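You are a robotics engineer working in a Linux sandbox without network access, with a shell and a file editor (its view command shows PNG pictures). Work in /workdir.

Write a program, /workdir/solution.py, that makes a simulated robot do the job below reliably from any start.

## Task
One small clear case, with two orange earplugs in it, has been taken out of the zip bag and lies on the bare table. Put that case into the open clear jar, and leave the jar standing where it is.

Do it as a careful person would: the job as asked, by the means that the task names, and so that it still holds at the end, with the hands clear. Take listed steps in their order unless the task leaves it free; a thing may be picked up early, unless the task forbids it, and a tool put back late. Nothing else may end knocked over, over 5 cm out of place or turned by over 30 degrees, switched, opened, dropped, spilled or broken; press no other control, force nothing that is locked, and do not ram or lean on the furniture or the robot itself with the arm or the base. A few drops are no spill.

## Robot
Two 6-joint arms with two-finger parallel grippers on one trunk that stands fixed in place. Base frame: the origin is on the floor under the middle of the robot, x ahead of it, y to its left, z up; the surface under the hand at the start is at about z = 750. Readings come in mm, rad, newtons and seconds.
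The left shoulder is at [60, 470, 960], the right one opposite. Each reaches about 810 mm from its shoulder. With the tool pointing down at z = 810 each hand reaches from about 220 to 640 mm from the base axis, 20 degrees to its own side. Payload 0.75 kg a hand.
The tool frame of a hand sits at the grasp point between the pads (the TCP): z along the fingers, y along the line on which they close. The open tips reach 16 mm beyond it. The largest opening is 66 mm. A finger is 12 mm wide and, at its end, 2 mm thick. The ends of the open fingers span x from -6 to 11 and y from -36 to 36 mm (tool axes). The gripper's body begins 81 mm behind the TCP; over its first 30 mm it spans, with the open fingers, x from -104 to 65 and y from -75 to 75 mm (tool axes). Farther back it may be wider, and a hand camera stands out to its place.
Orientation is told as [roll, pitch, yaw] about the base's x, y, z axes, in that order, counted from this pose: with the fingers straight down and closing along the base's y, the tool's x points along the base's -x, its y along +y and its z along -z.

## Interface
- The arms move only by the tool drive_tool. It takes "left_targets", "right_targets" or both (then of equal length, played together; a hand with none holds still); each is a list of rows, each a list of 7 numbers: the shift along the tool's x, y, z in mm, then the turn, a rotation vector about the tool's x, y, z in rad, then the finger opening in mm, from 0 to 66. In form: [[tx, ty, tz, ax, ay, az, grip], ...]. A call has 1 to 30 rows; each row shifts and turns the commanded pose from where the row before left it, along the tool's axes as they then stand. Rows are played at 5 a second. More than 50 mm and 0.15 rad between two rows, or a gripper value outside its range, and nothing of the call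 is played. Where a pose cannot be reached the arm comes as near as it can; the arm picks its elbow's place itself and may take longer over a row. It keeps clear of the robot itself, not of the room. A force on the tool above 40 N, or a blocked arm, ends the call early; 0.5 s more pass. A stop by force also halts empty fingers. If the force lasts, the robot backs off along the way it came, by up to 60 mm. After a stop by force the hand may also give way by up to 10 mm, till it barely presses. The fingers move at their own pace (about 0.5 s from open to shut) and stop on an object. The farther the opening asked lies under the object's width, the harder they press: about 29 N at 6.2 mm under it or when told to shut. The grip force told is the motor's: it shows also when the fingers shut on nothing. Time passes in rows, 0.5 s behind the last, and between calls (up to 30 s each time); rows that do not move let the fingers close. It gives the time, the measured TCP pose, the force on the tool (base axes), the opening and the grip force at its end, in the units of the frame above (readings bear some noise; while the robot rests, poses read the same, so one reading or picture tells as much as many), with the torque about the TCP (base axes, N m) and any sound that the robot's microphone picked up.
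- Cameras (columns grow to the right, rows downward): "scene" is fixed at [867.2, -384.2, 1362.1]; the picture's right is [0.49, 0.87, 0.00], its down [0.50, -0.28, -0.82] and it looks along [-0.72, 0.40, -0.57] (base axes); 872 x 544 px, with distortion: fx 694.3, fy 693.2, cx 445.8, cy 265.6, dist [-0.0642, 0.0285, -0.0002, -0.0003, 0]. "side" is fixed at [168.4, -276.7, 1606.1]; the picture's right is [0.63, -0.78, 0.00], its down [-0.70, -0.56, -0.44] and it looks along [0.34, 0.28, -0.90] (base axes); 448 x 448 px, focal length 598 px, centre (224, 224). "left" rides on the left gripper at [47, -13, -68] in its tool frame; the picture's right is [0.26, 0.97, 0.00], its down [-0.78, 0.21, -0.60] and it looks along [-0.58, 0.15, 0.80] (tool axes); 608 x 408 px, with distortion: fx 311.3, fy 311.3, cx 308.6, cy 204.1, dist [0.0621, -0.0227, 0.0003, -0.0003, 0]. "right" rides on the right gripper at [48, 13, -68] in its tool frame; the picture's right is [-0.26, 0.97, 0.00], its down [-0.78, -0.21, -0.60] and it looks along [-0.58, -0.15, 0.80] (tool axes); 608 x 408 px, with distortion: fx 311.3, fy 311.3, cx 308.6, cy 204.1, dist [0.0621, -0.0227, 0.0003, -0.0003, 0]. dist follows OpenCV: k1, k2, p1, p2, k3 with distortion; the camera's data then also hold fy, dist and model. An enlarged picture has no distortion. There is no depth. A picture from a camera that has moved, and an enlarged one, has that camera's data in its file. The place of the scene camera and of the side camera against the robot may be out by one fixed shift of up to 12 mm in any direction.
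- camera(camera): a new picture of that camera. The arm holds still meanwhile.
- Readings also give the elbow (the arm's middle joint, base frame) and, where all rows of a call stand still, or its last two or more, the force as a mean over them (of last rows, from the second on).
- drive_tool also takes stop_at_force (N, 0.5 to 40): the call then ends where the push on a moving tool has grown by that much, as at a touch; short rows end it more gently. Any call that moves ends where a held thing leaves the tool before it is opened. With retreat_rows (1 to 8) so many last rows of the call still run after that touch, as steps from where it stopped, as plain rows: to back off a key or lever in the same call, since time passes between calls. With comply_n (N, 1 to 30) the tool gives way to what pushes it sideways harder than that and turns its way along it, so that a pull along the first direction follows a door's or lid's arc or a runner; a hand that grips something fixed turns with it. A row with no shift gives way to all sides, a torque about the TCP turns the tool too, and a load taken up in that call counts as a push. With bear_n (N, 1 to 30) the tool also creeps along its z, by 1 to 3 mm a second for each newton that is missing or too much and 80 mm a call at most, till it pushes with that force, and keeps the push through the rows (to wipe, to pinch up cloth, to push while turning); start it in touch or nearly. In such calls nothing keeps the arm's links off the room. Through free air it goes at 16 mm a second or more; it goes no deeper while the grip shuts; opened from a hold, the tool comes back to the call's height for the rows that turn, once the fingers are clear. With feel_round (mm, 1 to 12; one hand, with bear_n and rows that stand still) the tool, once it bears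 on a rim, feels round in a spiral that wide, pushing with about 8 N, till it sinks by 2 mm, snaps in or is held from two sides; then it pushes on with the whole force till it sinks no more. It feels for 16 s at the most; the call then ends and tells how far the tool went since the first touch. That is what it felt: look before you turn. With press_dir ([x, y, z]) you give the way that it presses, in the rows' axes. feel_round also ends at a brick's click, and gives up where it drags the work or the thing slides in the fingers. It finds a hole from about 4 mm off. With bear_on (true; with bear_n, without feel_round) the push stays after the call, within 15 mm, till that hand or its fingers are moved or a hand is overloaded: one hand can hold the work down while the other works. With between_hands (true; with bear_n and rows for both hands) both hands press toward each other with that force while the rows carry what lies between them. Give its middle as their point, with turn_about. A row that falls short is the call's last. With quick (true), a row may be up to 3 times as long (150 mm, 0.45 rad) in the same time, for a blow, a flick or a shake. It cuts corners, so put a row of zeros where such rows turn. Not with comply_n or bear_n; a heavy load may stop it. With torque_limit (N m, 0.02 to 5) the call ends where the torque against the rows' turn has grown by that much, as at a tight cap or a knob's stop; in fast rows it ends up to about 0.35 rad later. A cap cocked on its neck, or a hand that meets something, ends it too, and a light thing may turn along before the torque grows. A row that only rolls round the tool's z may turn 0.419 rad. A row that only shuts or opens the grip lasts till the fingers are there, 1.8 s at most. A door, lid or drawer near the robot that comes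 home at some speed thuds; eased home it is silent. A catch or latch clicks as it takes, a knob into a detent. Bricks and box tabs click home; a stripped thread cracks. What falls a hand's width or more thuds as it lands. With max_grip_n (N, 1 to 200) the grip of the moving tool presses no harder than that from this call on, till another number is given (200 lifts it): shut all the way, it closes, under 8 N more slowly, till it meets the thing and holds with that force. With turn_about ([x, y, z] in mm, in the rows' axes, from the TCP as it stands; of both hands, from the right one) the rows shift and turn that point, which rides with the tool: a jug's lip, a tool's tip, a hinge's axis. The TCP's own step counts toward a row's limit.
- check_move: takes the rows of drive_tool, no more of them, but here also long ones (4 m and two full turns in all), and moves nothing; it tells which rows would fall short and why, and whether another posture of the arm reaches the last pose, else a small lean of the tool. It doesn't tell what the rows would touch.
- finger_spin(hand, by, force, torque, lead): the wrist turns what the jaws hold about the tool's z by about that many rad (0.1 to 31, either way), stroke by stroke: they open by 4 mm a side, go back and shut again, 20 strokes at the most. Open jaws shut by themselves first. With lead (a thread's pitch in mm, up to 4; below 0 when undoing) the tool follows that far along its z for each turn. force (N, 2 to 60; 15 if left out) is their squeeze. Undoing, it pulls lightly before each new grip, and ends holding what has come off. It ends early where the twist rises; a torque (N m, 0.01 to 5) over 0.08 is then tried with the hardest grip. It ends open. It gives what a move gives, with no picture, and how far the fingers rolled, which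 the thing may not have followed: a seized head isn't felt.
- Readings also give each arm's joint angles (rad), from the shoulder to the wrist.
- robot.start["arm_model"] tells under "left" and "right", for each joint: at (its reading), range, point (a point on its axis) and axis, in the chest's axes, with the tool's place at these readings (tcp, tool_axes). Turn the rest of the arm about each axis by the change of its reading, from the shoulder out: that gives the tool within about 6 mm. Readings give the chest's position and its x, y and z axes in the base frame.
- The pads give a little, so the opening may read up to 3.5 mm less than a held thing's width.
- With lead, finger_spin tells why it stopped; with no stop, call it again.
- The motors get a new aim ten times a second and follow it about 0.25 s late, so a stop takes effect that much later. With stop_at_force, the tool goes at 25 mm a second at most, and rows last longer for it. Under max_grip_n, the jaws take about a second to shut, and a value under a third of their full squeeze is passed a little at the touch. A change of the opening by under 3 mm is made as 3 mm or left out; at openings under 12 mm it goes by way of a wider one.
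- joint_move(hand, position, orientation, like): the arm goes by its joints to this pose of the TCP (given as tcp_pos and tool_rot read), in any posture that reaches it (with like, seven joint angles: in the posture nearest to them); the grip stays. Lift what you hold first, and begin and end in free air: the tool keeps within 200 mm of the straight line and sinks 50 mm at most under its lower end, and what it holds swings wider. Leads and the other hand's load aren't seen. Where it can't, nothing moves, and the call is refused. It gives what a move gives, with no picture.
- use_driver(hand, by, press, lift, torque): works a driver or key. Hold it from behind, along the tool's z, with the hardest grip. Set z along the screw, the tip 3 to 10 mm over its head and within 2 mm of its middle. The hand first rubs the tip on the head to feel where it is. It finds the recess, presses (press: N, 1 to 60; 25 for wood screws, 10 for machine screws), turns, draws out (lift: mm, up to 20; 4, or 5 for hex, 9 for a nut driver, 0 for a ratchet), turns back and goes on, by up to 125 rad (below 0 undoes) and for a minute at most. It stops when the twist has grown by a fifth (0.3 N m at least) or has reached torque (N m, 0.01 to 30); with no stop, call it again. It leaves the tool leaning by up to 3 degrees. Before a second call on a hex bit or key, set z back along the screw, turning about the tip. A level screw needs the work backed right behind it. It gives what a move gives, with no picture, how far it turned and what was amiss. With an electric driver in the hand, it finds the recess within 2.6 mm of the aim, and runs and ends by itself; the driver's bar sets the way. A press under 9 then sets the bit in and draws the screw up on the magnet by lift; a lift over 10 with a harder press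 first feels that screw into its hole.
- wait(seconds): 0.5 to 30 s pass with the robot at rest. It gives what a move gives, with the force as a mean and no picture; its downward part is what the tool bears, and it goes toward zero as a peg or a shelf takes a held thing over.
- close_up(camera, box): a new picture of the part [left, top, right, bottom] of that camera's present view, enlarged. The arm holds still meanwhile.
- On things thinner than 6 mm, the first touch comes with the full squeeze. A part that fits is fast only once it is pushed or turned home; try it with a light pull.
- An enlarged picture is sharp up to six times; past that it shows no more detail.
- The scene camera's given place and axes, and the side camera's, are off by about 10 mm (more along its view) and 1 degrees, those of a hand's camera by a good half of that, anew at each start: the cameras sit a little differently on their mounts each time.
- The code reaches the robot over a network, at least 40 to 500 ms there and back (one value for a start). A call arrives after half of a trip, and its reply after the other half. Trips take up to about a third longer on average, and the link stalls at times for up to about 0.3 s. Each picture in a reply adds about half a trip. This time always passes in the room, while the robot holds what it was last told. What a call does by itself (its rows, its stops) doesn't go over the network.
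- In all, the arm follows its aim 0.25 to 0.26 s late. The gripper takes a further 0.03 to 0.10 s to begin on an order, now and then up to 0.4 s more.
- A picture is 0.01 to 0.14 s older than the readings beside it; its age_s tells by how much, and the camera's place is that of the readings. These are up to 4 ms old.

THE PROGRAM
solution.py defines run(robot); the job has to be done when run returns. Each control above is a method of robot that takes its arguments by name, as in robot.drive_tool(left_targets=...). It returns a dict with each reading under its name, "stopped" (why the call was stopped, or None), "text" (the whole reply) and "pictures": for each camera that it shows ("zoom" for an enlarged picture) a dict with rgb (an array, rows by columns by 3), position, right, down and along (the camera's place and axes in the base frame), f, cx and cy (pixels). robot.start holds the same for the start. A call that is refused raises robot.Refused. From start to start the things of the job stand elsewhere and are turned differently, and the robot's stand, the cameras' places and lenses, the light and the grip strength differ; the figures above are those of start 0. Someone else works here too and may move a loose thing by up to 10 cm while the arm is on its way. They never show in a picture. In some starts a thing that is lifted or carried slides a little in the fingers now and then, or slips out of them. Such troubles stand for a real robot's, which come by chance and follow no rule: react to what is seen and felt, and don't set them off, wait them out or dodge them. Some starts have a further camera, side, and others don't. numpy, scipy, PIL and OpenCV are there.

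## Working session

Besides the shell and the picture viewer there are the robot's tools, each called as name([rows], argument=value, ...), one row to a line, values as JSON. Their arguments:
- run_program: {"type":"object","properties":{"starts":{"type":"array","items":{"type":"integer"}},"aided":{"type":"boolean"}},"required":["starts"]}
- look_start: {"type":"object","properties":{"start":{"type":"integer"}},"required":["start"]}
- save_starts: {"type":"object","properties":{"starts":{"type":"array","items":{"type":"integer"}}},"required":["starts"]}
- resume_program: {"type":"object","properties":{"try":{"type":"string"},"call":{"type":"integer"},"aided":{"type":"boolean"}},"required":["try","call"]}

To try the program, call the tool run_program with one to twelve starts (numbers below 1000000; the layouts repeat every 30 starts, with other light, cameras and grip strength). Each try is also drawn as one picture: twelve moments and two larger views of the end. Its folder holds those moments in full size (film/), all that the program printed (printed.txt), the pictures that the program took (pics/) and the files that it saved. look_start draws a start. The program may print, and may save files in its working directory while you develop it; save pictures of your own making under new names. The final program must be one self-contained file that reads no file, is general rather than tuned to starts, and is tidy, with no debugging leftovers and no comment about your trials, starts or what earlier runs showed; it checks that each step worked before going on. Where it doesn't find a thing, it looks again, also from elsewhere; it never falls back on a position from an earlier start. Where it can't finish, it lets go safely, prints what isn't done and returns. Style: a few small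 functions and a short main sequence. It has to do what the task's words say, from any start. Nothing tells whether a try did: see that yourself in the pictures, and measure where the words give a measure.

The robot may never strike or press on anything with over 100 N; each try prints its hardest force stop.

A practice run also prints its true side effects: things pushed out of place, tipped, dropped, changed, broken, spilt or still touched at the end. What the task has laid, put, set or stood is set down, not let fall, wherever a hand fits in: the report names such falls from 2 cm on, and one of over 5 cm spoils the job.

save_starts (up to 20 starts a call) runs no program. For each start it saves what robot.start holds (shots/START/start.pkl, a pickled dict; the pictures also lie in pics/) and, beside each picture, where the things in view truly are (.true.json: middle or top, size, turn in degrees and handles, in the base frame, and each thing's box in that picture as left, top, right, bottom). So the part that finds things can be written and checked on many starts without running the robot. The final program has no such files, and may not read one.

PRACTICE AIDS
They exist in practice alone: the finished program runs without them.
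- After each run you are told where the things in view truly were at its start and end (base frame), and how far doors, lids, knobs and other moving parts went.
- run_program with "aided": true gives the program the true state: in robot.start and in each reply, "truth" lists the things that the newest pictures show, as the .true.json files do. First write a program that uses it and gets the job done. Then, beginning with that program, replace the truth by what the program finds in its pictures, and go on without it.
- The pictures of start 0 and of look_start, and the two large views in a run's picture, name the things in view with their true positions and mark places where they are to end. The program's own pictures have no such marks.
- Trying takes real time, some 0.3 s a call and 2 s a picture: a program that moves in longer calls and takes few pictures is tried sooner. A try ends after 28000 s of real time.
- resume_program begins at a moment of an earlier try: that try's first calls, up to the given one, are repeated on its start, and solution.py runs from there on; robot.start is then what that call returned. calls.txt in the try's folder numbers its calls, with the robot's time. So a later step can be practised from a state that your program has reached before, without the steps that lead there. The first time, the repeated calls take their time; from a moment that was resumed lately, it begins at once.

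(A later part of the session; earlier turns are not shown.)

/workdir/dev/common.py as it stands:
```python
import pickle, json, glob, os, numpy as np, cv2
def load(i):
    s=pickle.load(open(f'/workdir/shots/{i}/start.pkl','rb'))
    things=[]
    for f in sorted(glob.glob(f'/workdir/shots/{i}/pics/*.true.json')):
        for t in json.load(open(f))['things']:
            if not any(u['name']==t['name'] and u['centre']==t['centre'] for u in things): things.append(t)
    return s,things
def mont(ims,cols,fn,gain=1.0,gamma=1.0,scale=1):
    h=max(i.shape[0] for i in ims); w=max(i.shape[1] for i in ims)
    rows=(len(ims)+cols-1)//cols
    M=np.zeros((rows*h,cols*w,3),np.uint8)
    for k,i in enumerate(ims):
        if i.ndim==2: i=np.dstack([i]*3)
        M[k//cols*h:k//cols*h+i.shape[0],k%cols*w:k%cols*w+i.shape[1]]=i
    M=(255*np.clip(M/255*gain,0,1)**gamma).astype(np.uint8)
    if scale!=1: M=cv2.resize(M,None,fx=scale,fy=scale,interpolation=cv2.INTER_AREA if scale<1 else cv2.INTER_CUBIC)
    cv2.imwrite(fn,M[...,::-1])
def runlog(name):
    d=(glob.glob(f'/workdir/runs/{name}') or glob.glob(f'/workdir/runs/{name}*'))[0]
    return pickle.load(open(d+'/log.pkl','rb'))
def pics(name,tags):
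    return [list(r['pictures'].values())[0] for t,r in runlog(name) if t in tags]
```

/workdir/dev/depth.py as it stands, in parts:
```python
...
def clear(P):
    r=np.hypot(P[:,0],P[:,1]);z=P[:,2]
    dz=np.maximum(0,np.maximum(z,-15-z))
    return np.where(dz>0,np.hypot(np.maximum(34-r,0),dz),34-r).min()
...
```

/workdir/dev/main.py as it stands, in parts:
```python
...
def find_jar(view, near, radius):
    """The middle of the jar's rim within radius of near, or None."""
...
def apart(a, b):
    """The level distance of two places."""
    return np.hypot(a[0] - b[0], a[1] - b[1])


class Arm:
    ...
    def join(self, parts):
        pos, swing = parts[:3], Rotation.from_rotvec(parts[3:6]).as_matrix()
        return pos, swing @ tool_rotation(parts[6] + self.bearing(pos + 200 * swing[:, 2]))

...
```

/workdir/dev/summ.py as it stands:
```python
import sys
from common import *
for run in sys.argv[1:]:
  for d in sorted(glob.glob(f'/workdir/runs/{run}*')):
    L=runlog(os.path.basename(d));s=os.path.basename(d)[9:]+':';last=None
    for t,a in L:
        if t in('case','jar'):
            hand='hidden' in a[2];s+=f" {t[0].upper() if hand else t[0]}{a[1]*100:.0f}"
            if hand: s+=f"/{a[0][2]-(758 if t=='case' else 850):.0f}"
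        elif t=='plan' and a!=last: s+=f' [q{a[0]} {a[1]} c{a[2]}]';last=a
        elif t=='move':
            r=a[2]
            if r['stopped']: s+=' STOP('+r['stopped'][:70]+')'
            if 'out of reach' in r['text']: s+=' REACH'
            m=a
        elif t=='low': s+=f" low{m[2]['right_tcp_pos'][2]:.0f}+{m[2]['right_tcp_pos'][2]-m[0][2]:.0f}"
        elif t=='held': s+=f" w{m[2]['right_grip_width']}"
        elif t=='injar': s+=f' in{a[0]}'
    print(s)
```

run_program(starts=[4009,4049,4024,4065,4108,4139,4159,4170])

```text
start 4009: the program ran to its end; ended at 79 s after 44 calls; force stops 0; side effects: none; picture: runs/013_start4009/film.png
truly, at the start (base frame, mm): earplug case middle [530.0, -188.0, 755.0], turned -14.0 degrees; knobbed jar middle [605.0, -48.0, 800.0], turned -160.0 degrees; case lid middle [530.0, -188.0, 765.0], turned to -0.0 degrees (shut 0.0, open 170.0); earplug middle [523.0, -187.0, 757.0], turned -101.0 degrees; earplug middle [537.0, -189.0, 757.0], turned 79.0 degrees; jar lid middle [450.0, 110.0, 772.0], turned 180.0 degrees
truly, at the end (base frame, mm): earplug case middle [613.0, -30.0, 757.0], turned -26.0 degrees; knobbed jar middle [605.0, -48.0, 800.0], turned -160.0 degrees; case lid middle [553.0, 342.0, 769.0], turned to -0.0 degrees (shut 0.0, open 170.0); case lid middle [554.0, 422.0, 769.0], turned to -0.0 degrees (shut 0.0, open 170.0); spare case middle [553.0, 342.0, 759.0], turned -96.0 degrees; spare case middle [554.0, 422.0, 759.0], turned -83.0 degrees; sorting tray middle [580.0, 380.0, 761.0], turned -88.0 degrees; case lid middle [605.0, 335.0, 769.0], turned to -0.0 degrees (shut 0.0, open 170.0); case lid middle [607.0, 418.0, 769.0], turned to -0.0 degrees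 (shut 0.0, open 170.0); jar lid middle [450.0, 110.0, 772.0], turned 180.0 degrees; spare case middle [605.0, 335.0, 759.0], turned -87.0 degrees; spare case middle [607.0, 418.0, 759.0], turned -92.0 degrees
truly, parts that move: case lid turns from 0 (shut) to 170 (open) degrees: -0 at the start, -0 to -0 on the way, -0 at the end; case lid turns from 0 (shut) to 170 (open) degrees: -0 at the start, -0 to -0 on the way, -0 at the end; case lid turns from 0 (shut) to 170 (open) degrees: -0 at the start, -0 to -0 on the way, -0 at the end; case lid turns from 0 (shut) to 170 (open) degrees: -0 at the start, -0 to -0 on the way, -0 at the end; case lid turns from 0 (shut) to 170 (open) degrees: -0 at the start, -0 to -0 on the way, -0 at the end; case lid turns from 0 (shut) to 170 (open) degrees: -0 at the start, -0 to -0 on the way, -0 at the end; case lid turns from 0 (shut) to 170 (open) degrees: -0 at the start, -0 to -0 on the way, -0 at the end; case lid turns from 0 (shut) to 170 (open) degrees: -0 at the start, -0 to -0 on the way, -0 at the end
The case is in the jar.

start 4049: the program ran to its end; ended at 84 s after 43 calls; force stops 0; side effects: none; picture: runs/013_start4049/film.png
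truly, at the start (base frame, mm): earplug case middle [537.0, -151.0, 755.0], turned 124.0 degrees; knobbed jar middle [605.0, -48.0, 800.0], turned -160.0 degrees; jar lid middle [450.0, 110.0, 772.0], turned 180.0 degrees; case lid middle [537.0, -151.0, 765.0], turned to -0.0 degrees (shut 0.0, open 170.0); earplug middle [533.0, -146.0, 757.0], turned -143.0 degrees; earplug middle [541.0, -156.0, 757.0], turned 37.0 degrees; case lid middle [694.0, -13.0, 784.0], turned to -0.0 degrees (shut 0.0, open 170.0); earplug middle [693.0, -6.0, 775.0], turned -177.0 degrees; case lid middle [553.0, 342.0, 769.0], turned to -0.0 degrees (shut 0.0, open 170.0); earplug middle [695.0, -19.0, 775.0], turned 3.0 degrees; earplug case middle [694.0, -13.0, 773.0], turned -90.0 degrees; earplug middle [689.0, -52.0, 775.0], turned -79.0 degrees; earplug middle [686.0, -11.0, 758.0], turned -81.0 degrees; case lid middle [696.0, -50.0, 784.0], turned to -0.0 degrees (shut 0.0, open 170.0); case lid middle [694.0, -9.0, 766.0], turned to -0.0 degrees (shut 0.0, open 170.0); spare case middle [553.0, 342.0, 759.0], turned -96.0 degrees
truly, at the end (base frame, mm): earplug case middle [611.0, -35.0, 757.0], turned 115.0 degrees; knobbed jar middle [605.0, -48.0, 800.0], turned -160.0 degrees; case lid middle [553.0, 342.0, 769.0], turned to -0.0 degrees (shut 0.0, open 170.0); case lid middle [554.0, 422.0, 769.0], turned to -0.0 degrees (shut 0.0, open 170.0); spare case middle [553.0, 342.0, 759.0], turned -96.0 degrees; spare case middle [554.0, 422.0, 759.0], turned -83.0 degrees; sorting tray middle [580.0, 380.0, 761.0], turned -88.0 degrees; case lid middle [605.0, 335.0, 769.0], turned to -0.0 degrees (shut 0.0, open 170.0); case lid middle [607.0, 418.0, 769.0], turned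 to -0.0 degrees (shut 0.0, open 170.0); jar lid middle [450.0, 110.0, 772.0], turned 180.0 degrees; spare case middle [605.0, 335.0, 759.0], turned -87.0 degrees; spare case middle [607.0, 418.0, 759.0], turned -92.0 degrees
truly, parts that move: case lid turns from 0 (shut) to 170 (open) degrees: -0 at the start, -0 to -0 on the way, -0 at the end; case lid turns from 0 (shut) to 170 (open) degrees: -0 at the start, -0 to -0 on the way, -0 at the end; case lid turns from 0 (shut) to 170 (open) degrees: -0 at the start, -0 to -0 on the way, -0 at the end; case lid turns from 0 (shut) to 170 (open) degrees: -0 at the start, -0 to -0 on the way, -0 at the end; case lid turns from 0 (shut) to 170 (open) degrees: -0 at the start, -0 to -0 on the way, -0 at the end; case lid turns from 0 (shut) to 170 (open) degrees: -0 at the start, -0 to -0 on the way, -0 at the end; case lid turns from 0 (shut) to 170 (open) degrees: -0 at the start, -0 to -0 on the way, -0 at the end; case lid turns from 0 (shut) to 170 (open) degrees: -0 at the start, -0 to -0 on the way, -0 at the end
The case is in the jar.

start 4024: the program ran to its end; ended at 78 s after 49 calls; force stops 0; side effects: none; picture: runs/013_start4024/film.png
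truly, at the start (base frame, mm): earplug case middle [450.0, -207.0, 755.0], turned 147.0 degrees; knobbed jar middle [555.0, -48.0, 800.0], turned -160.0 degrees; case lid middle [450.0, -207.0, 765.0], turned to -0.0 degrees (shut 0.0, open 170.0); earplug middle [444.0, -204.0, 757.0], turned -120.0 degrees; earplug middle [456.0, -210.0, 757.0], turned 60.0 degrees; jar lid middle [400.0, 110.0, 772.0], turned 180.0 degrees; case lid middle [646.0, -50.0, 784.0], turned to -0.0 degrees (shut 0.0, open 170.0); earplug middle [639.0, -52.0, 775.0], turned -79.0 degrees; earplug case middle [646.0, -50.0, 773.0], turned -172.0 degrees; earplug middle [652.0, -48.0, 775.0], turned 101.0 degrees; case lid middle [645.0, -46.0, 766.0], turned to -0.0 degrees (shut 0.0, open 170.0)
truly, at the end (base frame, mm): earplug case middle [551.0, -42.0, 757.0], turned 160.0 degrees; knobbed jar middle [555.0, -48.0, 800.0], turned -160.0 degrees; case lid middle [503.0, 342.0, 769.0], turned to -0.0 degrees (shut 0.0, open 170.0); case lid middle [504.0, 422.0, 769.0], turned to -0.0 degrees (shut 0.0, open 170.0); spare case middle [503.0, 342.0, 759.0], turned -96.0 degrees; spare case middle [504.0, 422.0, 759.0], turned -83.0 degrees; sorting tray middle [530.0, 380.0, 761.0], turned -88.0 degrees; case lid middle [555.0, 335.0, 769.0], turned to -0.0 degrees (shut 0.0, open 170.0); case lid middle [557.0, 418.0, 769.0], turned to -0.0 degrees (shut 0.0, open 170.0); spare case middle [555.0, 335.0, 759.0], turned -87.0 degrees; spare case middle [557.0, 418.0, 759.0], turned -92.0 degrees; jar lid middle [400.0, 110.0, 772.0], turned 180.0 degrees
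truly, parts that move: case lid turns from 0 (shut) to 170 (open) degrees: -0 at the start, -0 to -0 on the way, -0 at the end; case lid turns from 0 (shut) to 170 (open) degrees: -0 at the start, -0 to -0 on the way, -0 at the end; case lid turns from 0 (shut) to 170 (open) degrees: -0 at the start, -0 to -0 on the way, -0 at the end; case lid turns from 0 (shut) to 170 (open) degrees: -0 at the start, -0 to -0 on the way, -0 at the end; case lid turns from 0 (shut) to 170 (open) degrees: -0 at the start, -0 to -0 on the way, -0 at the end; case lid turns from 0 (shut) to 170 (open) degrees: -0 at the start, -0 to -0 on the way, -0 at the end; case lid turns from 0 (shut) to 170 (open) degrees: -0 at the start, -0 to -0 on the way, -0 at the end; case lid turns from 0 (shut) to 170 (open) degrees: -0 at the start, -0 to -0 on the way, -0 at the end
The case is in the jar.

start 4065: the program ran to its end; ended at 88 s after 46 calls; force stops 0; side effects: none; picture: runs/013_start4065/film.png
truly, at the start (base frame, mm): earplug case middle [428.0, -104.0, 755.0], turned 17.0 degrees; knobbed jar middle [555.0, -48.0, 800.0], turned -160.0 degrees; jar lid middle [400.0, 110.0, 772.0], turned 180.0 degrees; case lid middle [428.0, -104.0, 765.0], turned to -0.0 degrees (shut 0.0, open 170.0); earplug middle [422.0, -107.0, 757.0], turned -69.0 degrees; earplug middle [434.0, -101.0, 757.0], turned 110.0 degrees; case lid middle [644.0, -13.0, 784.0], turned to -0.0 degrees (shut 0.0, open 170.0); earplug middle [643.0, -6.0, 775.0], turned -177.0 degrees; earplug middle [645.0, -20.0, 775.0], turned 3.0 degrees; earplug case middle [644.0, -13.0, 773.0], turned -90.0 degrees; earplug middle [636.0, -11.0, 758.0], turned -81.0 degrees; case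 lid middle [644.0, -9.0, 766.0], turned to -0.0 degrees (shut 0.0, open 170.0); case lid middle [646.0, -50.0, 784.0], turned to -0.0 degrees (shut 0.0, open 170.0); earplug middle [639.0, -52.0, 775.0], turned -80.0 degrees; case lid middle [503.0, 342.0, 769.0], turned to -0.0 degrees (shut 0.0, open 170.0); earplug case middle [646.0, -50.0, 773.0], turned -172.0 degrees
truly, at the end (base frame, mm): earplug case middle [568.0, -45.0, 757.0], turned 19.0 degrees; knobbed jar middle [555.0, -48.0, 800.0], turned -160.0 degrees; case lid middle [503.0, 342.0, 769.0], turned to -0.0 degrees (shut 0.0, open 170.0); case lid middle [504.0, 422.0, 769.0], turned to -0.0 degrees (shut 0.0, open 170.0); spare case middle [503.0, 342.0, 759.0], turned -96.0 degrees; spare case middle [504.0, 422.0, 759.0], turned -83.0 degrees; sorting tray middle [530.0, 380.0, 761.0], turned -88.0 degrees; case lid middle [557.0, 418.0, 769.0], turned to -0.0 degrees (shut 0.0, open 170.0); case lid middle [555.0, 335.0, 769.0], turned to -0.0 degrees (shut 0.0, open 170.0); spare case middle [557.0, 418.0, 759.0], turned -92.0 degrees; spare case middle [555.0, 335.0, 759.0], turned -87.0 degrees; jar lid middle [400.0, 110.0, 772.0], turned 180.0 degrees
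truly, parts that move: case lid turns from 0 (shut) to 170 (open) degrees: -0 at the start, -0 to -0 on the way, -0 at the end; case lid turns from 0 (shut) to 170 (open) degrees: -0 at the start, -0 to -0 on the way, -0 at the end; case lid turns from 0 (shut) to 170 (open) degrees: -0 at the start, -0 to -0 on the way, -0 at the end; case lid turns from 0 (shut) to 170 (open) degrees: -0 at the start, -0 to -0 on the way, -0 at the end; case lid turns from 0 (shut) to 170 (open) degrees: -0 at the start, -0 to -0 on the way, -0 at the end; case lid turns from 0 (shut) to 170 (open) degrees: -0 at the start, -0 to -0 on the way, -0 at the end; case lid turns from 0 (shut) to 170 (open) degrees: -0 at the start, -0 to -0 on the way, -0 at the end; case lid turns from 0 (shut) to 170 (open) degrees: -0 at the start, -0 to -0 on the way, -0 at the end
The case is in the jar.

start 4108: the program ran to its end; ended at 88 s after 43 calls; force stops 0; side effects: none; picture: runs/013_start4108/film.png
truly, at the start (base frame, mm): earplug case middle [426.0, -232.0, 755.0], turned -100.0 degrees; knobbed jar middle [555.0, -98.0, 800.0], turned -160.0 degrees; jar lid middle [400.0, 60.0, 772.0], turned 180.0 degrees; case lid middle [426.0, -232.0, 765.0], turned to -0.0 degrees (shut 0.0, open 170.0); earplug middle [426.0, -239.0, 757.0], turned -7.0 degrees; earplug middle [426.0, -225.0, 757.0], turned 173.0 degrees; case lid middle [644.0, -63.0, 784.0], turned to -0.0 degrees (shut 0.0, open 170.0); case lid middle [646.0, -100.0, 784.0], turned to -0.0 degrees (shut 0.0, open 170.0); earplug middle [639.0, -102.0, 775.0], turned -79.0 degrees; case lid middle [503.0, 292.0, 769.0], turned to -0.0 degrees (shut 0.0, open 170.0); earplug middle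 [643.0, -56.0, 775.0], turned -177.0 degrees; earplug middle [645.0, -69.0, 775.0], turned 3.0 degrees; earplug case middle [644.0, -63.0, 773.0], turned -90.0 degrees; earplug case middle [646.0, -100.0, 773.0], turned -172.0 degrees; earplug middle [636.0, -61.0, 758.0], turned -81.0 degrees; earplug middle [652.0, -98.0, 775.0], turned 101.0 degrees
truly, at the end (base frame, mm): earplug case middle [562.0, -97.0, 757.0], turned -73.0 degrees; knobbed jar middle [555.0, -98.0, 800.0], turned -160.0 degrees; case lid middle [504.0, 372.0, 769.0], turned to -0.0 degrees (shut 0.0, open 170.0); case lid middle [503.0, 292.0, 769.0], turned to -0.0 degrees (shut 0.0, open 170.0); spare case middle [504.0, 372.0, 759.0], turned -83.0 degrees; spare case middle [503.0, 292.0, 759.0], turned -96.0 degrees; sorting tray middle [530.0, 330.0, 761.0], turned -88.0 degrees; case lid middle [557.0, 368.0, 769.0], turned to -0.0 degrees (shut 0.0, open 170.0); spare case middle [557.0, 368.0, 759.0], turned -92.0 degrees; case lid middle [555.0, 285.0, 769.0], turned to -0.0 degrees (shut 0.0, open 170.0); spare case middle [555.0, 285.0, 759.0], turned -87.0 degrees
truly, parts that move: case lid turns from 0 (shut) to 170 (open) degrees: -0 at the start, -0 to -0 on the way, -0 at the end; case lid turns from 0 (shut) to 170 (open) degrees: -0 at the start, -0 to -0 on the way, -0 at the end; case lid turns from 0 (shut) to 170 (open) degrees: -0 at the start, -0 to -0 on the way, -0 at the end; case lid turns from 0 (shut) to 170 (open) degrees: -0 at the start, -0 to -0 on the way, -0 at the end; case lid turns from 0 (shut) to 170 (open) degrees: -0 at the start, -0 to -0 on the way, -0 at the end; case lid turns from 0 (shut) to 170 (open) degrees: -0 at the start, -0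 to -0 on the way, -0 at the end; case lid turns from 0 (shut) to 170 (open) degrees: -0 at the start, -0 to -0 on the way, -0 at the end; case lid turns from 0 (shut) to 170 (open) degrees: -0 at the start, -0 to -0 on the way, -0 at the end
The case is in the jar.

start 4139: the program ran to its end; ended at 79 s after 47 calls; force stops 0; side effects: none; picture: runs/013_start4139/film.png
truly, at the start (base frame, mm): earplug case middle [537.0, -151.0, 755.0], turned 124.0 degrees; knobbed jar middle [605.0, -48.0, 800.0], turned -160.0 degrees; jar lid middle [450.0, 110.0, 772.0], turned 180.0 degrees; case lid middle [537.0, -151.0, 765.0], turned to -0.0 degrees (shut 0.0, open 170.0); earplug middle [532.0, -146.0, 757.0], turned -143.0 degrees; earplug middle [541.0, -156.0, 757.0], turned 37.0 degrees; case lid middle [553.0, 342.0, 769.0], turned to -0.0 degrees (shut 0.0, open 170.0); spare case middle [553.0, 342.0, 759.0], turned -96.0 degrees; earplug middle [689.0, -52.0, 775.0], turned -80.0 degrees; case lid middle [605.0, 335.0, 769.0], turned to -0.0 degrees (shut 0.0, open 170.0); case lid middle [696.0, -50.0, 784.0], turned to -0.0 degrees (shut 0.0, open 170.0); earplug case middle [696.0, -50.0, 773.0], turned -172.0 degrees; spare case middle [605.0, 335.0, 759.0], turned -87.0 degrees
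truly, at the end (base frame, mm): earplug case middle [614.0, -33.0, 757.0], turned 122.0 degrees; knobbed jar middle [605.0, -48.0, 800.0], turned -160.0 degrees; case lid middle [553.0, 342.0, 769.0], turned to -0.0 degrees (shut 0.0, open 170.0); case lid middle [554.0, 422.0, 769.0], turned to -0.0 degrees (shut 0.0, open 170.0); spare case middle [553.0, 342.0, 759.0], turned -96.0 degrees; spare case middle [554.0, 422.0, 759.0], turned -83.0 degrees; sorting tray middle [580.0, 380.0, 761.0], turned -88.0 degrees; case lid middle [605.0, 335.0, 769.0], turned to -0.0 degrees (shut 0.0, open 170.0); case lid middle [607.0, 418.0, 769.0], turned to -0.0 degrees (shut 0.0, open 170.0); jar lid middle [450.0, 110.0, 772.0], turned 180.0 degrees; spare case middle [605.0, 335.0, 759.0], turned -87.0 degrees; spare case middle [607.0, 418.0, 759.0], turned -92.0 degrees
truly, parts that move: case lid turns from 0 (shut) to 170 (open) degrees: -0 at the start, -0 to -0 on the way, -0 at the end; case lid turns from 0 (shut) to 170 (open) degrees: -0 at the start, -0 to -0 on the way, -0 at the end; case lid turns from 0 (shut) to 170 (open) degrees: -0 at the start, -0 to -0 on the way, -0 at the end; case lid turns from 0 (shut) to 170 (open) degrees: -0 at the start, -0 to -0 on the way, -0 at the end; case lid turns from 0 (shut) to 170 (open) degrees: -0 at the start, -0 to -0 on the way, -0 at the end; case lid turns from 0 (shut) to 170 (open) degrees: -0 at the start, -0 to -0 on the way, -0 at the end; case lid turns from 0 (shut) to 170 (open) degrees: -0 at the start, -0 to -0 on the way, -0 at the end; case lid turns from 0 (shut) to 170 (open) degrees: -0 at the start, -0 to -0 on the way, -0 at the end
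The case is in the jar.

start 4159: the program ran to its end; ended at 85 s after 45 calls; force stops 0; side effects: none; picture: runs/013_start4159/film.png
truly, at the start (base frame, mm): earplug case middle [530.0, -188.0, 755.0], turned -14.0 degrees; knobbed jar middle [605.0, -48.0, 800.0], turned -160.0 degrees; case lid middle [530.0, -188.0, 765.0], turned to -0.0 degrees (shut 0.0, open 170.0); jar lid middle [450.0, 110.0, 772.0], turned 180.0 degrees; earplug middle [523.0, -187.0, 757.0], turned -101.0 degrees; earplug middle [537.0, -189.0, 757.0], turned 79.0 degrees
truly, at the end (base frame, mm): earplug case middle [613.0, -30.0, 757.0], turned -25.0 degrees; knobbed jar middle [605.0, -48.0, 800.0], turned -160.0 degrees; case lid middle [553.0, 342.0, 769.0], turned to -0.0 degrees (shut 0.0, open 170.0); case lid middle [554.0, 422.0, 769.0], turned to -0.0 degrees (shut 0.0, open 170.0); spare case middle [553.0, 342.0, 759.0], turned -96.0 degrees; spare case middle [554.0, 422.0, 759.0], turned -83.0 degrees; sorting tray middle [580.0, 380.0, 761.0], turned -88.0 degrees; case lid middle [605.0, 335.0, 769.0], turned to -0.0 degrees (shut 0.0, open 170.0); case lid middle [607.0, 418.0, 769.0], turned to -0.0 degrees (shut 0.0, open 170.0); jar lid middle [450.0, 110.0, 772.0], turned 180.0 degrees; spare case middle [605.0, 335.0, 759.0], turned -87.0 degrees; spare case middle [607.0, 418.0, 759.0], turned -92.0 degrees
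truly, parts that move: case lid turns from 0 (shut) to 170 (open) degrees: -0 at the start, -0 to -0 on the way, -0 at the end; case lid turns from 0 (shut) to 170 (open) degrees: -0 at the start, -0 to -0 on the way, -0 at the end; case lid turns from 0 (shut) to 170 (open) degrees: -0 at the start, -0 to -0 on the way, -0 at the end; case lid turns from 0 (shut) to 170 (open) degrees: -0 at the start, -0 to -0 on the way, -0 at the end; case lid turns from 0 (shut) to 170 (open) degrees: -0 at the start, -0 to -0 on the way, -0 at the end; case lid turns from 0 (shut) to 170 (open) degrees: -0 at the start, -0 to -0 on the way, -0 at the end; case lid turns from 0 (shut) to 170 (open) degrees: -0 at the start, -0 to -0 on the way, -0 at the end; case lid turns from 0 (shut) to 170 (open) degrees: -0 at the start, -0 to -0 on the way, -0 at the end
The case is in the jar.

start 4170: the program ran to its end; ended at 91 s after 47 calls; force stops 0; side effects: none; picture: runs/013_start4170/film.png
truly, at the start (base frame, mm): earplug case middle [414.0, -200.0, 755.0], turned 169.0 degrees; knobbed jar middle [505.0, -48.0, 800.0], turned -160.0 degrees; jar lid middle [350.0, 110.0, 772.0], turned 180.0 degrees; case lid middle [414.0, -200.0, 765.0], turned to -0.0 degrees (shut 0.0, open 170.0); earplug middle [407.0, -199.0, 757.0], turned -98.0 degrees; earplug middle [421.0, -200.0, 757.0], turned 82.0 degrees; case lid middle [594.0, -13.0, 784.0], turned to -0.0 degrees (shut 0.0, open 170.0); earplug middle [593.0, -6.0, 775.0], turned -177.0 degrees; earplug middle [595.0, -19.0, 775.0], turned 3.0 degrees; case lid middle [596.0, -50.0, 784.0], turned to -0.0 degrees (shut 0.0, open 170.0); earplug middle [589.0, -52.0, 775.0], turned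 -79.0 degrees; earplug case middle [594.0, -13.0, 773.0], turned -90.0 degrees; earplug middle [586.0, -11.0, 758.0], turned -81.0 degrees; case lid middle [594.0, -9.0, 766.0], turned to -0.0 degrees (shut 0.0, open 170.0); earplug case middle [596.0, -50.0, 773.0], turned -172.0 degrees; earplug middle [602.0, -48.0, 775.0], turned 101.0 degrees
truly, at the end (base frame, mm): earplug case middle [507.0, -50.0, 757.0], turned 146.0 degrees; knobbed jar middle [505.0, -48.0, 800.0], turned -160.0 degrees; case lid middle [453.0, 342.0, 769.0], turned to -0.0 degrees (shut 0.0, open 170.0); case lid middle [454.0, 422.0, 769.0], turned to -0.0 degrees (shut 0.0, open 170.0); spare case middle [453.0, 342.0, 759.0], turned -96.0 degrees; spare case middle [454.0, 422.0, 759.0], turned -83.0 degrees; sorting tray middle [480.0, 380.0, 761.0], turned -88.0 degrees; jar lid middle [350.0, 110.0, 772.0], turned 180.0 degrees
truly, parts that move: case lid turns from 0 (shut) to 170 (open) degrees: -0 at the start, -0 to -0 on the way, -0 at the end; case lid turns from 0 (shut) to 170 (open) degrees: -0 at the start, -0 to -0 on the way, -0 at the end; case lid turns from 0 (shut) to 170 (open) degrees: -0 at the start, -0 to -0 on the way, -0 at the end; case lid turns from 0 (shut) to 170 (open) degrees: -0 at the start, -0 to -0 on the way, -0 at the end; case lid turns from 0 (shut) to 170 (open) degrees: -0 at the start, -0 to -0 on the way, -0 at the end; case lid turns from 0 (shut) to 170 (open) degrees: -0 at the start, -0 to -0 on the way, -0 at the end; case lid turns from 0 (shut) to 170 (open) degrees: -0 at the start, -0 to -0 on the way, -0 at the end; case lid turns from 0 (shut) to 170 (open) degrees: -0 at the start, -0 to -0 on the way, -0 at the end
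The case is in the jar.
```

```bash
cd /workdir/dev && python summ.py 013; sed -n '/held/,/injar/p' ../runs/013_start4139/trace.txt; sed -n '/held/,/injar/p' ../runs/013_start4024/trace.txt; python show.py jar 013_start4139 013_start4009 013_start4170
```

```text
4009: j42 c81 [q2s0.0 0 c-5] C85/5 j42 j60 c82 C88/3 C89/2 low773+6 w34.3 J65/1 J38/-2 J37/-10 J47/-4 J67/-3 in33
4024: j58 c82 [q2s0.0 15 c0] C78/7 j59 c68 [q2s0.2 0 c11] C81/3 C83/1 C84/2 low771+6 w34.5 J58/10 J38/7 J34/9 J45/4 J71/4 in33
4049: j49 c77 [q2s0.4 15 c32] C78/6 j49 c77 C83/4 C88/3 low774+2 w40.1 J60/-1 J39/-2 J44/-5 J49/-6 J67/-2 in32
4065: j68 c80 [q1s0.0 5 c11] C76/8 j68 c17 j58 c76 C83/4 C88/2 low772+2 w36.1 J63/-10 J29/-5 J30/-3 J48/-6 J66/-8 in28
4108: j48 c78 [q0s0.0 0 c-5] C83/6 j40 j56 c85 C87/5 C91/3 low771+4 w34.4 J56/-7 J33/-1 J40/-0 J50/-4 J73/-5 in31
4139: j51 c83 [q2s0.4 15 c32] C80/6 j51 c48 C83/5 C88/4 low775+4 w40.5 J63/-0 J38/-1 J47/-1 J51/-1 J69/0 in25
4159: j55 c82 [q2s0.0 0 c-5] C81/6 j54 c77 C87/4 C89/3 low772+5 w34.4 J63/1 J39/-5 J39/-5 J46/-5 J68/-5 in29
4170: j58 c78 [q2s0.0 0 c-5] C83/7 j58 c78 [q2s0.0 0 c-4] C86/3 C88/2 C89/2 low772+7 w34.3 J42/-20 J55/-21 J50/-12 J53/-4 J55/-5 J76/-5 in30
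held 
move t=36.6 [ 527. -164.  819.] off=[ -2.3   1.6 -16.9] w=40.2 F=[19.3, 12.6, -7.4]  
move t=39.0 [ 527. -164.  942.] off=[ -3.4  -0.5 -22. ] w=40.2 F=[-3.0, -1.3, -9.7]  
move t=41.7 [ 645. -152.  912.] off=[-1.8  2.5  0.9] w=40.2 F=[-24.2, -8.3, 0.4]  
jar [606.19, -48.4, 849.53, -0.02, -0.01] q=0.63
move t=45.8 [628. -77. 934.] off=[ 1.9 -2.5  1.2] w=40.2 F=[-28.9, -13.9, -3.3]  
move t=47.2 [628. -77. 915.] off=[4.2 0.1 8.2] w=40.2 F=[3.6, 1.7, 6.1]  
move t=48.5 [628. -77. 903.] off=[3.2 0.2 8.1] w=40.2 F=[7.7, 3.1, 5.4]  
move t=49.3 [628. -77. 899.] off=[ 2.3 -0.2  7.8] w=40.2 F=[8.4, 3.5, 6.0]  
jar [606.85, -50.15, 849.3, 0.02, -0.04] q=0.38
move t=51.5 [601. -56. 921.] off=[  1.   -0.4 -22.1] w=40.2 F=[27.8, 14.6, -3.2]  
move t=52.3 [601. -56. 916.] off=[  1.3  -0.6 -17.8] w=40.2 F=[24.9, 15.4, -1.6]  
move t=53.2 [601. -56. 912.] off=[  1.7  -0.2 -13.2] w=40.2 F=[23.4, 12.9, -1.2]  
move t=54.0 [601. -56. 907.] off=[  1.1  -0.2 -10.9] w=40.2 F=[20.8, 11.7, 0.2]  
move t=54.9 [601. -56. 903.] off=[ 2.1  0.2 -6.4] w=40.2 F=[15.4, 9.0, 1.6]  
move t=55.7 [601. -56. 899.] off=[ 2.4  0.2 -3.2] w=40.2 F=[15.0, 8.4, 1.1]  
move t=56.5 [601. -56. 895.] off=[ 1.  -0.6 -4.3] w=40.2 F=[16.4, 8.6, 0.8]  
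jar [605.54, -50.65, 848.71, -0.0, -0.03] q=0.47
move t=58.7 [601. -56. 879.] off=[2.5 0.7 9.6] w=40.2 F=[5.9, 2.7, 6.0]  
move t=60.0 [601. -56. 864.] off=[ 2.8  1.4 10.8] w=40.2 F=[5.8, 3.2, 5.0]  
move t=61.0 [601. -56. 858.] off=[ 2.2  1.2 10.9] w=40.2 F=[6.0, 3.5, 6.1]  
move t=61.9 [601. -56. 854.] off=[2.  0.8 6.9] w=40.2 F=[-5.1, -2.9, 4.4]  
jar [604.68, -51.78, 849.04, -0.01, -0.03] q=0.51
move t=64.0 [601. -56. 854.] off=[1.9 0.8 5.8] w=47.4 F=[-0.6, -2.1, 0.8]  
move t=65.5 [601. -56. 854.] off=[0.9 1.  5.7] w=25.3 F=[-8.7, -4.5, -0.9]  
move t=67.7 [594. -68. 927.] off=[ -0.    2.8 -24.4] w=25.3 F=[12.7, 7.8, -6.7]  
move t=68.7 [594. -68. 927.] off=[ -0.6   2.5 -23.8] w=58.2 F=[7.1, 5.3, -6.8]  
jar [605.66, -49.72, 850.18, -0.0, -0.0] q=0.69
injar [25, [-0.02, -0.0, 0.22]]
held 
move t=39.0 [ 444. -210.  815.] off=[ -5.1  -2.7 -15.4] w=34.5 F=[0.4, 2.1, -9.6]  
move t=41.4 [ 444. -210.  940.] off=[ -1.7  -1.  -15.5] w=34.5 F=[1.1, 0.9, -7.7]  
move t=44.2 [ 597. -122.  932.] off=[-3.3 -0.3  2.7] w=34.5 F=[-20.9, -10.4, -1.0]  
jar [557.12, -45.27, 860.3, 0.04, -0.08] q=0.58
move t=47.5 [582. -70. 941.] off=[ 0.9 -1.6  3. ] w=34.5 F=[-19.8, -14.0, -2.6]  
move t=49.1 [582. -70. 921.] off=[ 1.2 -1.3  3.8] w=34.5 F=[-0.2, -0.8, 3.5]  
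move t=50.1 [582. -70. 912.] off=[ 2.1 -0.4  7.6] w=34.5 F=[2.7, 1.7, 5.9]  
move t=51.1 [582. -70. 907.] off=[ 1.6 -0.9  7. ] w=34.5 F=[0.3, -0.2, 4.9]  
move t=51.9 [582. -70. 903.] off=[ 1.6 -0.3  6.9] w=34.5 F=[2.8, 1.1, 4.8]  
jar [555.0, -48.47, 856.89, 0.0, -0.07] q=0.38
move t=54.0 [551. -53. 924.] off=[  0.3  -2.2 -23.5] w=34.5 F=[25.0, 18.4, -1.1]  
move t=54.7 [551. -53. 920.] off=[ -0.1  -2.5 -21.9] w=34.5 F=[23.7, 15.3, -1.0]  
move t=55.5 [551. -53. 916.] off=[  0.3  -2.7 -19.6] w=34.5 F=[22.5, 15.3, -1.2]  
jar [552.18, -50.67, 858.77, -0.04, -0.03] q=0.34
move t=57.5 [551. -53. 902.] off=[  0.2  -2.5 -13.8] w=34.5 F=[18.1, 12.9, 1.4]  
move t=58.5 [551. -53. 893.] off=[ 1.2 -1.6 -7.2] w=34.5 F=[12.8, 9.1, 1.4]  
move t=59.5 [551. -53. 885.] off=[ 1.2 -1.5 -3. ] w=34.5 F=[10.0, 6.3, 2.2]  
move t=60.4 [551. -53. 880.] off=[ 2.  -0.8  1.8] w=34.5 F=[6.9, 4.6, 4.3]  
move t=61.4 [551. -53. 874.] off=[ 1.8 -0.6  4. ] w=34.5 F=[5.5, 2.6, 5.0]  
move t=62.3 [551. -53. 870.] off=[ 2.1 -0.2  7.3] w=34.5 F=[2.7, 1.6, 5.1]  
move t=63.1 [551. -53. 866.] off=[ 1.8 -0.3  8. ] w=34.5 F=[1.8, 1.4, 5.4]  
jar [555.88, -52.93, 853.66, 0.04, -0.08] q=0.45
move t=64.7 [551. -53. 866.] off=[ 2.1 -0.3  5.8] w=41.4 F=[4.1, 1.6, 6.2]  ['heard: thud']
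move t=66.4 [551. -53. 866.] off=[ 1.  -0.7  2.5] w=24.4 F=[-4.4, -4.0, 1.5]  
move t=68.6 [547. -62. 944.] off=[ -2.3   0.2 -27.1] w=24.4 F=[1.6, 1.4, -8.0]  
move t=69.6 [547. -62. 944.] off=[ -1.6  -0.7 -25.4] w=58.4 F=[8.7, 5.9, -5.9]  
jar [554.27, -49.26, 853.95, 0.05, -0.08] q=0.71
injar [33, [-0.03, 0.01, 0.26]]
```

View /workdir/dev/m.png

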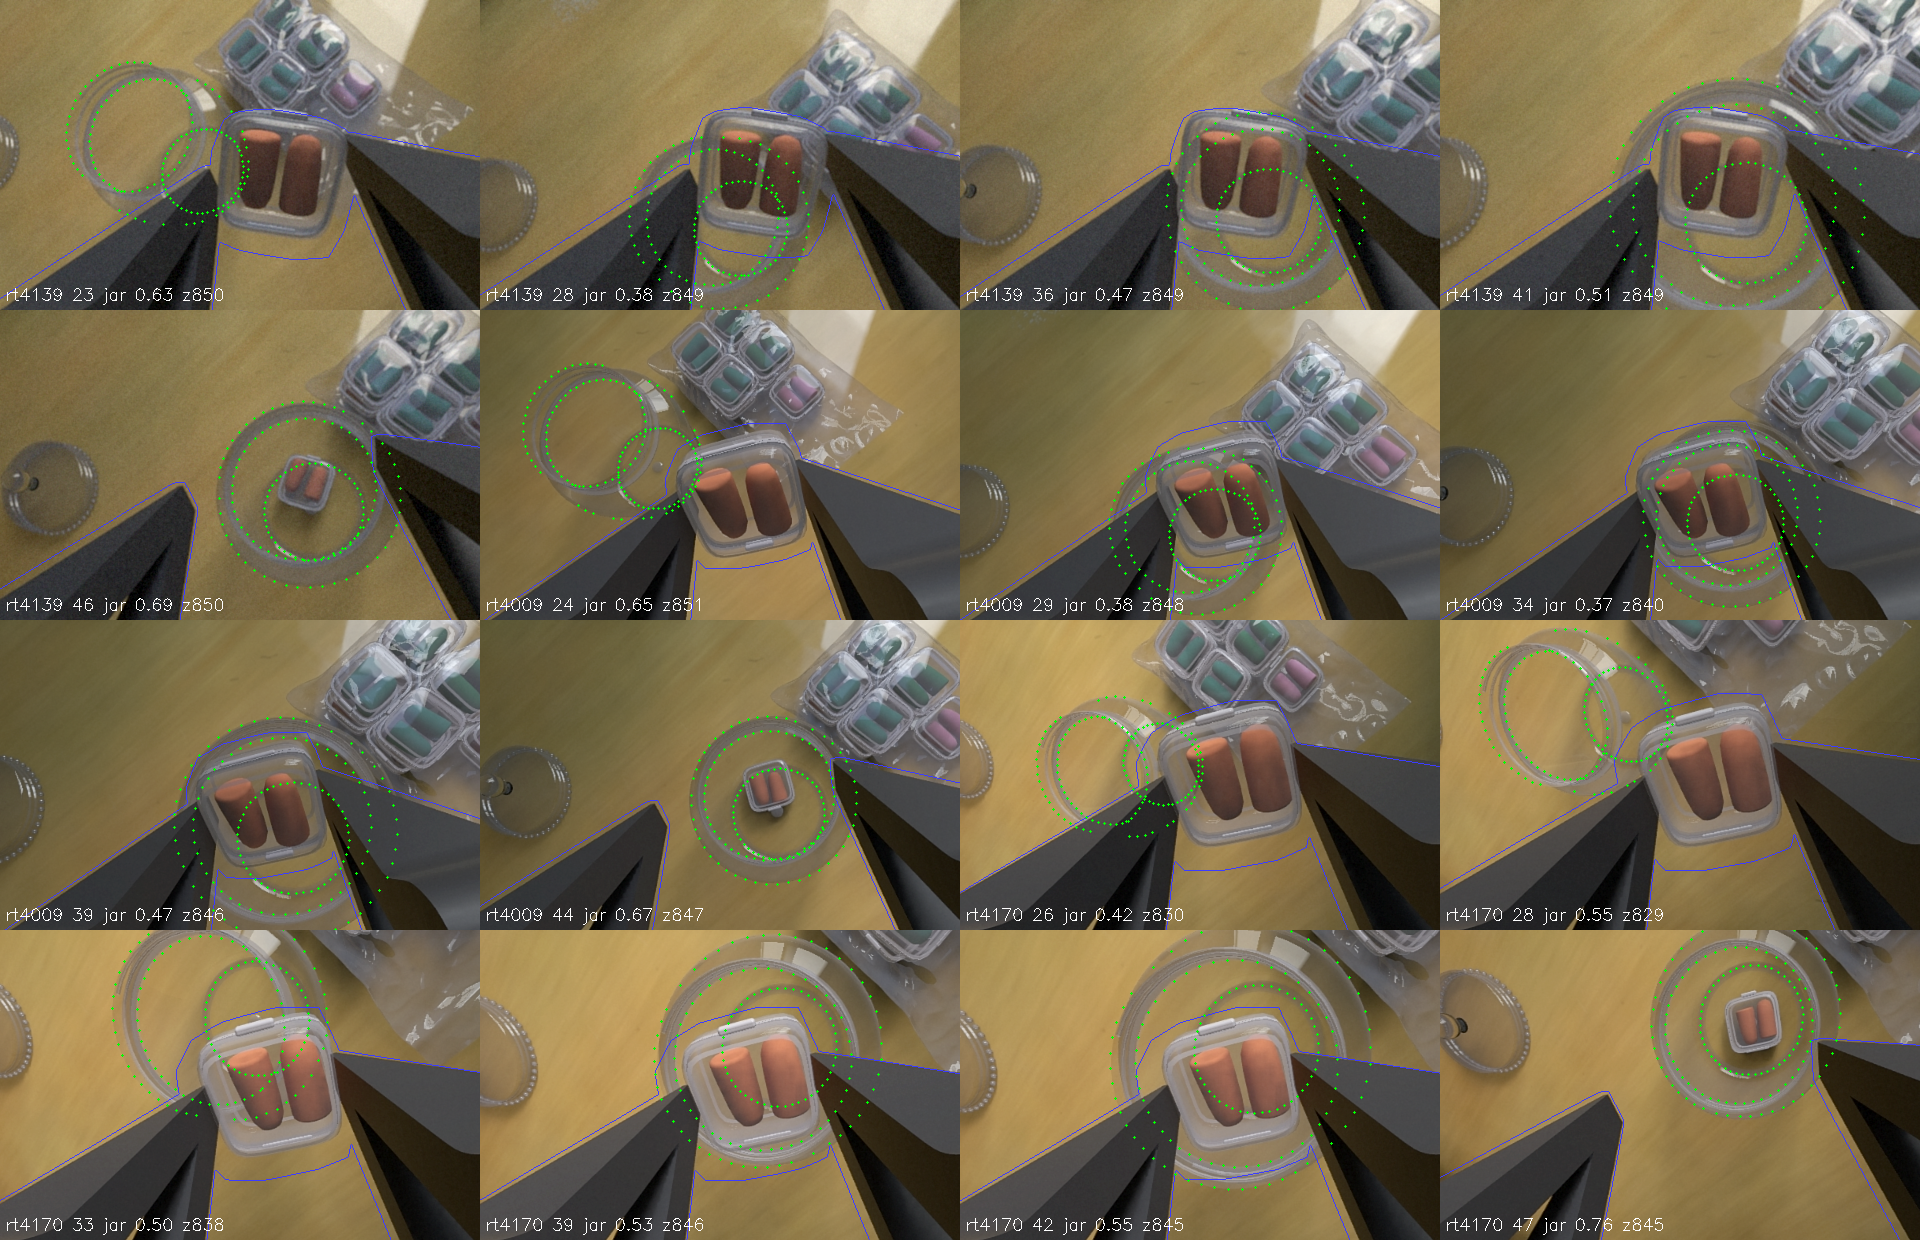

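```bash
cd /workdir/dev && nproc && cat > t20.py <<'E'
from common import *
import main as M, sys
from multiprocessing import Pool
def job(d):
    out=[]
    L=pickle.load(open(d+'/log.pkl','rb'));held=False
    last=[]
    M.note=lambda tag,p,q,v:last.append((p,q))
    for t,a in L:
        if t=='held': held=True
        if held and t=='jar' and 'hidden' in a[2] and a[2]['tool'][0][2]<905 and M.apart(a[2]['tool'][0],a[0])<15:
            res=[]
            for r in (30,50,80):
                for ang in range(0,360,90):
                    near=a[0][:3]+r*np.array([np.cos(np.radians(ang+r)),np.sin(np.radians(ang+r)),0])
                    last.clear();M.find_jar(a[2],near,18)
                    if last and M.apart(last[0][0],a[0])>10: res.append(last[0][1])
            out.append((d[-4:],round(a[2]['tool'][0][2]),round(a[1],2),len(res),np.round(sorted(res)[::-1][:4],2).tolist()))
    return out
with Pool(4) as p:
    for o in p.map(job,sorted(glob.glob('/workdir/runs/013_*'))):
        for x in o: print(x)
E
OMP_NUM_THREADS=1 python t20.py
```

```text
2
('4009', 891, np.float64(0.37), 8, [0.18, 0.11, 0.09, 0.09])
('4009', 866, np.float64(0.47), 8, [0.12, 0.11, 0.11, 0.1])
('4024', 897, np.float64(0.34), 9, [0.14, 0.14, 0.09, 0.07])
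('4024', 874, np.float64(0.45), 9, [0.11, 0.1, 0.1, 0.07])
('4049', 890, np.float64(0.44), 9, [0.12, 0.11, 0.09, 0.09])
('4049', 864, np.float64(0.49), 9, [0.14, 0.11, 0.11, 0.1])
('4065', 886, np.float64(0.3), 9, [0.14, 0.07, 0.07, 0.07])
('4065', 864, np.float64(0.48), 8, [0.1, 0.08, 0.08, 0.06])
('4108', 888, np.float64(0.4), 9, [0.15, 0.13, 0.1, 0.06])
('4108', 865, np.float64(0.5), 7, [0.12, 0.09, 0.08, 0.06])
('4139', 891, np.float64(0.47), 9, [0.12, 0.12, 0.1, 0.09])
('4139', 860, np.float64(0.51), 8, [0.12, 0.12, 0.12, 0.11])
('4159', 890, np.float64(0.39), 8, [0.1, 0.09, 0.09, 0.09])
('4159', 865, np.float64(0.46), 8, [0.11, 0.11, 0.1, 0.1])
('4170', 884, np.float64(0.53), 10, [0.19, 0.18, 0.1, 0.08])
('4170', 867, np.float64(0.55), 8, [0.17, 0.09, 0.08, 0.08])
```

```bash
cd /workdir/dev && cat > acc.py <<'E'
from common import *
import main as M, sys
for pre in sys.argv[1:]:
  for d in sorted(glob.glob(f'/workdir/runs/{pre}*')):
    L=pickle.load(open(d+'/log.pkl','rb'));held=False;J=[]
    for t,a in L:
        if t=='held': held=True;J=[]
        if held and t=='jar' and 'hidden' in a[2]: J.append((a[0][:3],a[1],a[2]['tool'][0]))
    if len(J)<3: continue
    ref=J[-2]
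    print(d[-5:],' '.join(f'{M.apart(j[0],ref[0]):4.1f}(q{j[1]*100:.0f},h{j[2][2]-850:.0f})' for j in J[:-1]),'tcp-jar',np.round(ref[2]-ref[0],1))
E
python acc.py 010 013
```

```text
t3002  2.8(q70,h94)  2.0(q58,h68)  1.0(q45,h44)  0.7(q45,h37)  0.0(q59,h11) tcp-jar [-2.6 -0.4 12.7]
t3033  2.2(q62,h104)  2.4(q54,h46)  0.1(q54,h29)  0.2(q53,h24)  0.0(q55,h7) tcp-jar [-2.2 -0.8  9.6]
t3064  7.7(q63,h90)  2.9(q55,h57) 10.5(q28,h45)  5.0(q66,h71)  7.1(q70,h67)  5.1(q51,h76)  3.1(q33,h44)  0.8(q47,h22)  0.0(q47,h19) tcp-jar [-1.5  3.  22. ]
t3096  2.4(q68,h95)  1.2(q61,h68)  0.5(q57,h44)  0.4(q55,h37)  0.0(q61,h12) tcp-jar [-1.8  0.1 11.6]
t3127  2.9(q68,h94)  2.3(q57,h68)  2.5(q44,h44)  0.3(q65,h19)  0.0(q65,h19) tcp-jar [-1.8 -0.4 20.4]
t3158  2.0(q63,h95)  2.9(q53,h52)  0.3(q47,h36)  0.4(q50,h32)  0.0(q52,h22) tcp-jar [ 0.2  0.6 20. ]
t3190  4.5(q64,h99)  2.1(q57,h48)  1.2(q55,h33)  0.7(q53,h26)  0.0(q56,h16) tcp-jar [ 0.4 -0.  18. ]
t3221  4.6(q61,h83)  2.2(q51,h74)  1.6(q35,h44)  1.0(q40,h32)  0.0(q50,h18) tcp-jar [ 0.2  1.3 20.4]
t3253  1.3(q63,h101)  1.7(q56,h46)  0.4(q55,h31)  0.2(q56,h24)  0.0(q60,h9) tcp-jar [-1.9 -0.4 10.3]
t3284  3.1(q62,h95)  1.3(q59,h46)  1.4(q52,h44)  0.6(q50,h39)  0.0(q54,h23) tcp-jar [ 0.3  0.  26. ]
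t3316  0.7(q62,h102)  0.7(q58,h70)  0.7(q52,h45)  0.4(q49,h34)  0.0(q53,h14) tcp-jar [-0.1  0.8 14.9]
t3347  2.5(q61,h97)  0.7(q57,h69)  1.2(q44,h45)  0.8(q48,h36)  0.0(q56,h17) tcp-jar [-0.1  0.1 18.7]
t4009  5.4(q65,h71)  2.0(q38,h56)  2.7(q37,h41)  0.0(q47,h16) tcp-jar [-3.1 -3.9 19.6]
t4024  7.8(q58,h84)  4.5(q38,h60)  4.3(q34,h47)  0.0(q45,h24) tcp-jar [-3.  -0.3 20.7]
t4049  4.4(q60,h63)  2.3(q39,h54)  0.6(q44,h40)  0.0(q49,h14) tcp-jar [-4.6 -4.1 20.1]
t4065  2.2(q63,h69)  1.4(q29,h53)  1.5(q30,h36)  0.0(q48,h14) tcp-jar [-3.5 -2.4 20.6]
t4108  1.7(q56,h86)  2.1(q33,h51)  3.1(q40,h38)  0.0(q50,h15) tcp-jar [-4.9 -2.8 19.1]
t4139  3.7(q63,h63)  2.7(q38,h57)  1.4(q47,h41)  0.0(q51,h10) tcp-jar [-1.4 -3.1 11.5]
t4159  4.4(q63,h68)  1.9(q39,h51)  0.1(q39,h40)  0.0(q46,h15) tcp-jar [-4.5 -3.1 19.6]
t4170 17.9(q42,h91) 14.4(q55,h81)  5.2(q50,h48)  1.9(q53,h34)  0.0(q55,h17) tcp-jar [-0.2 -5.6 22.3]
```

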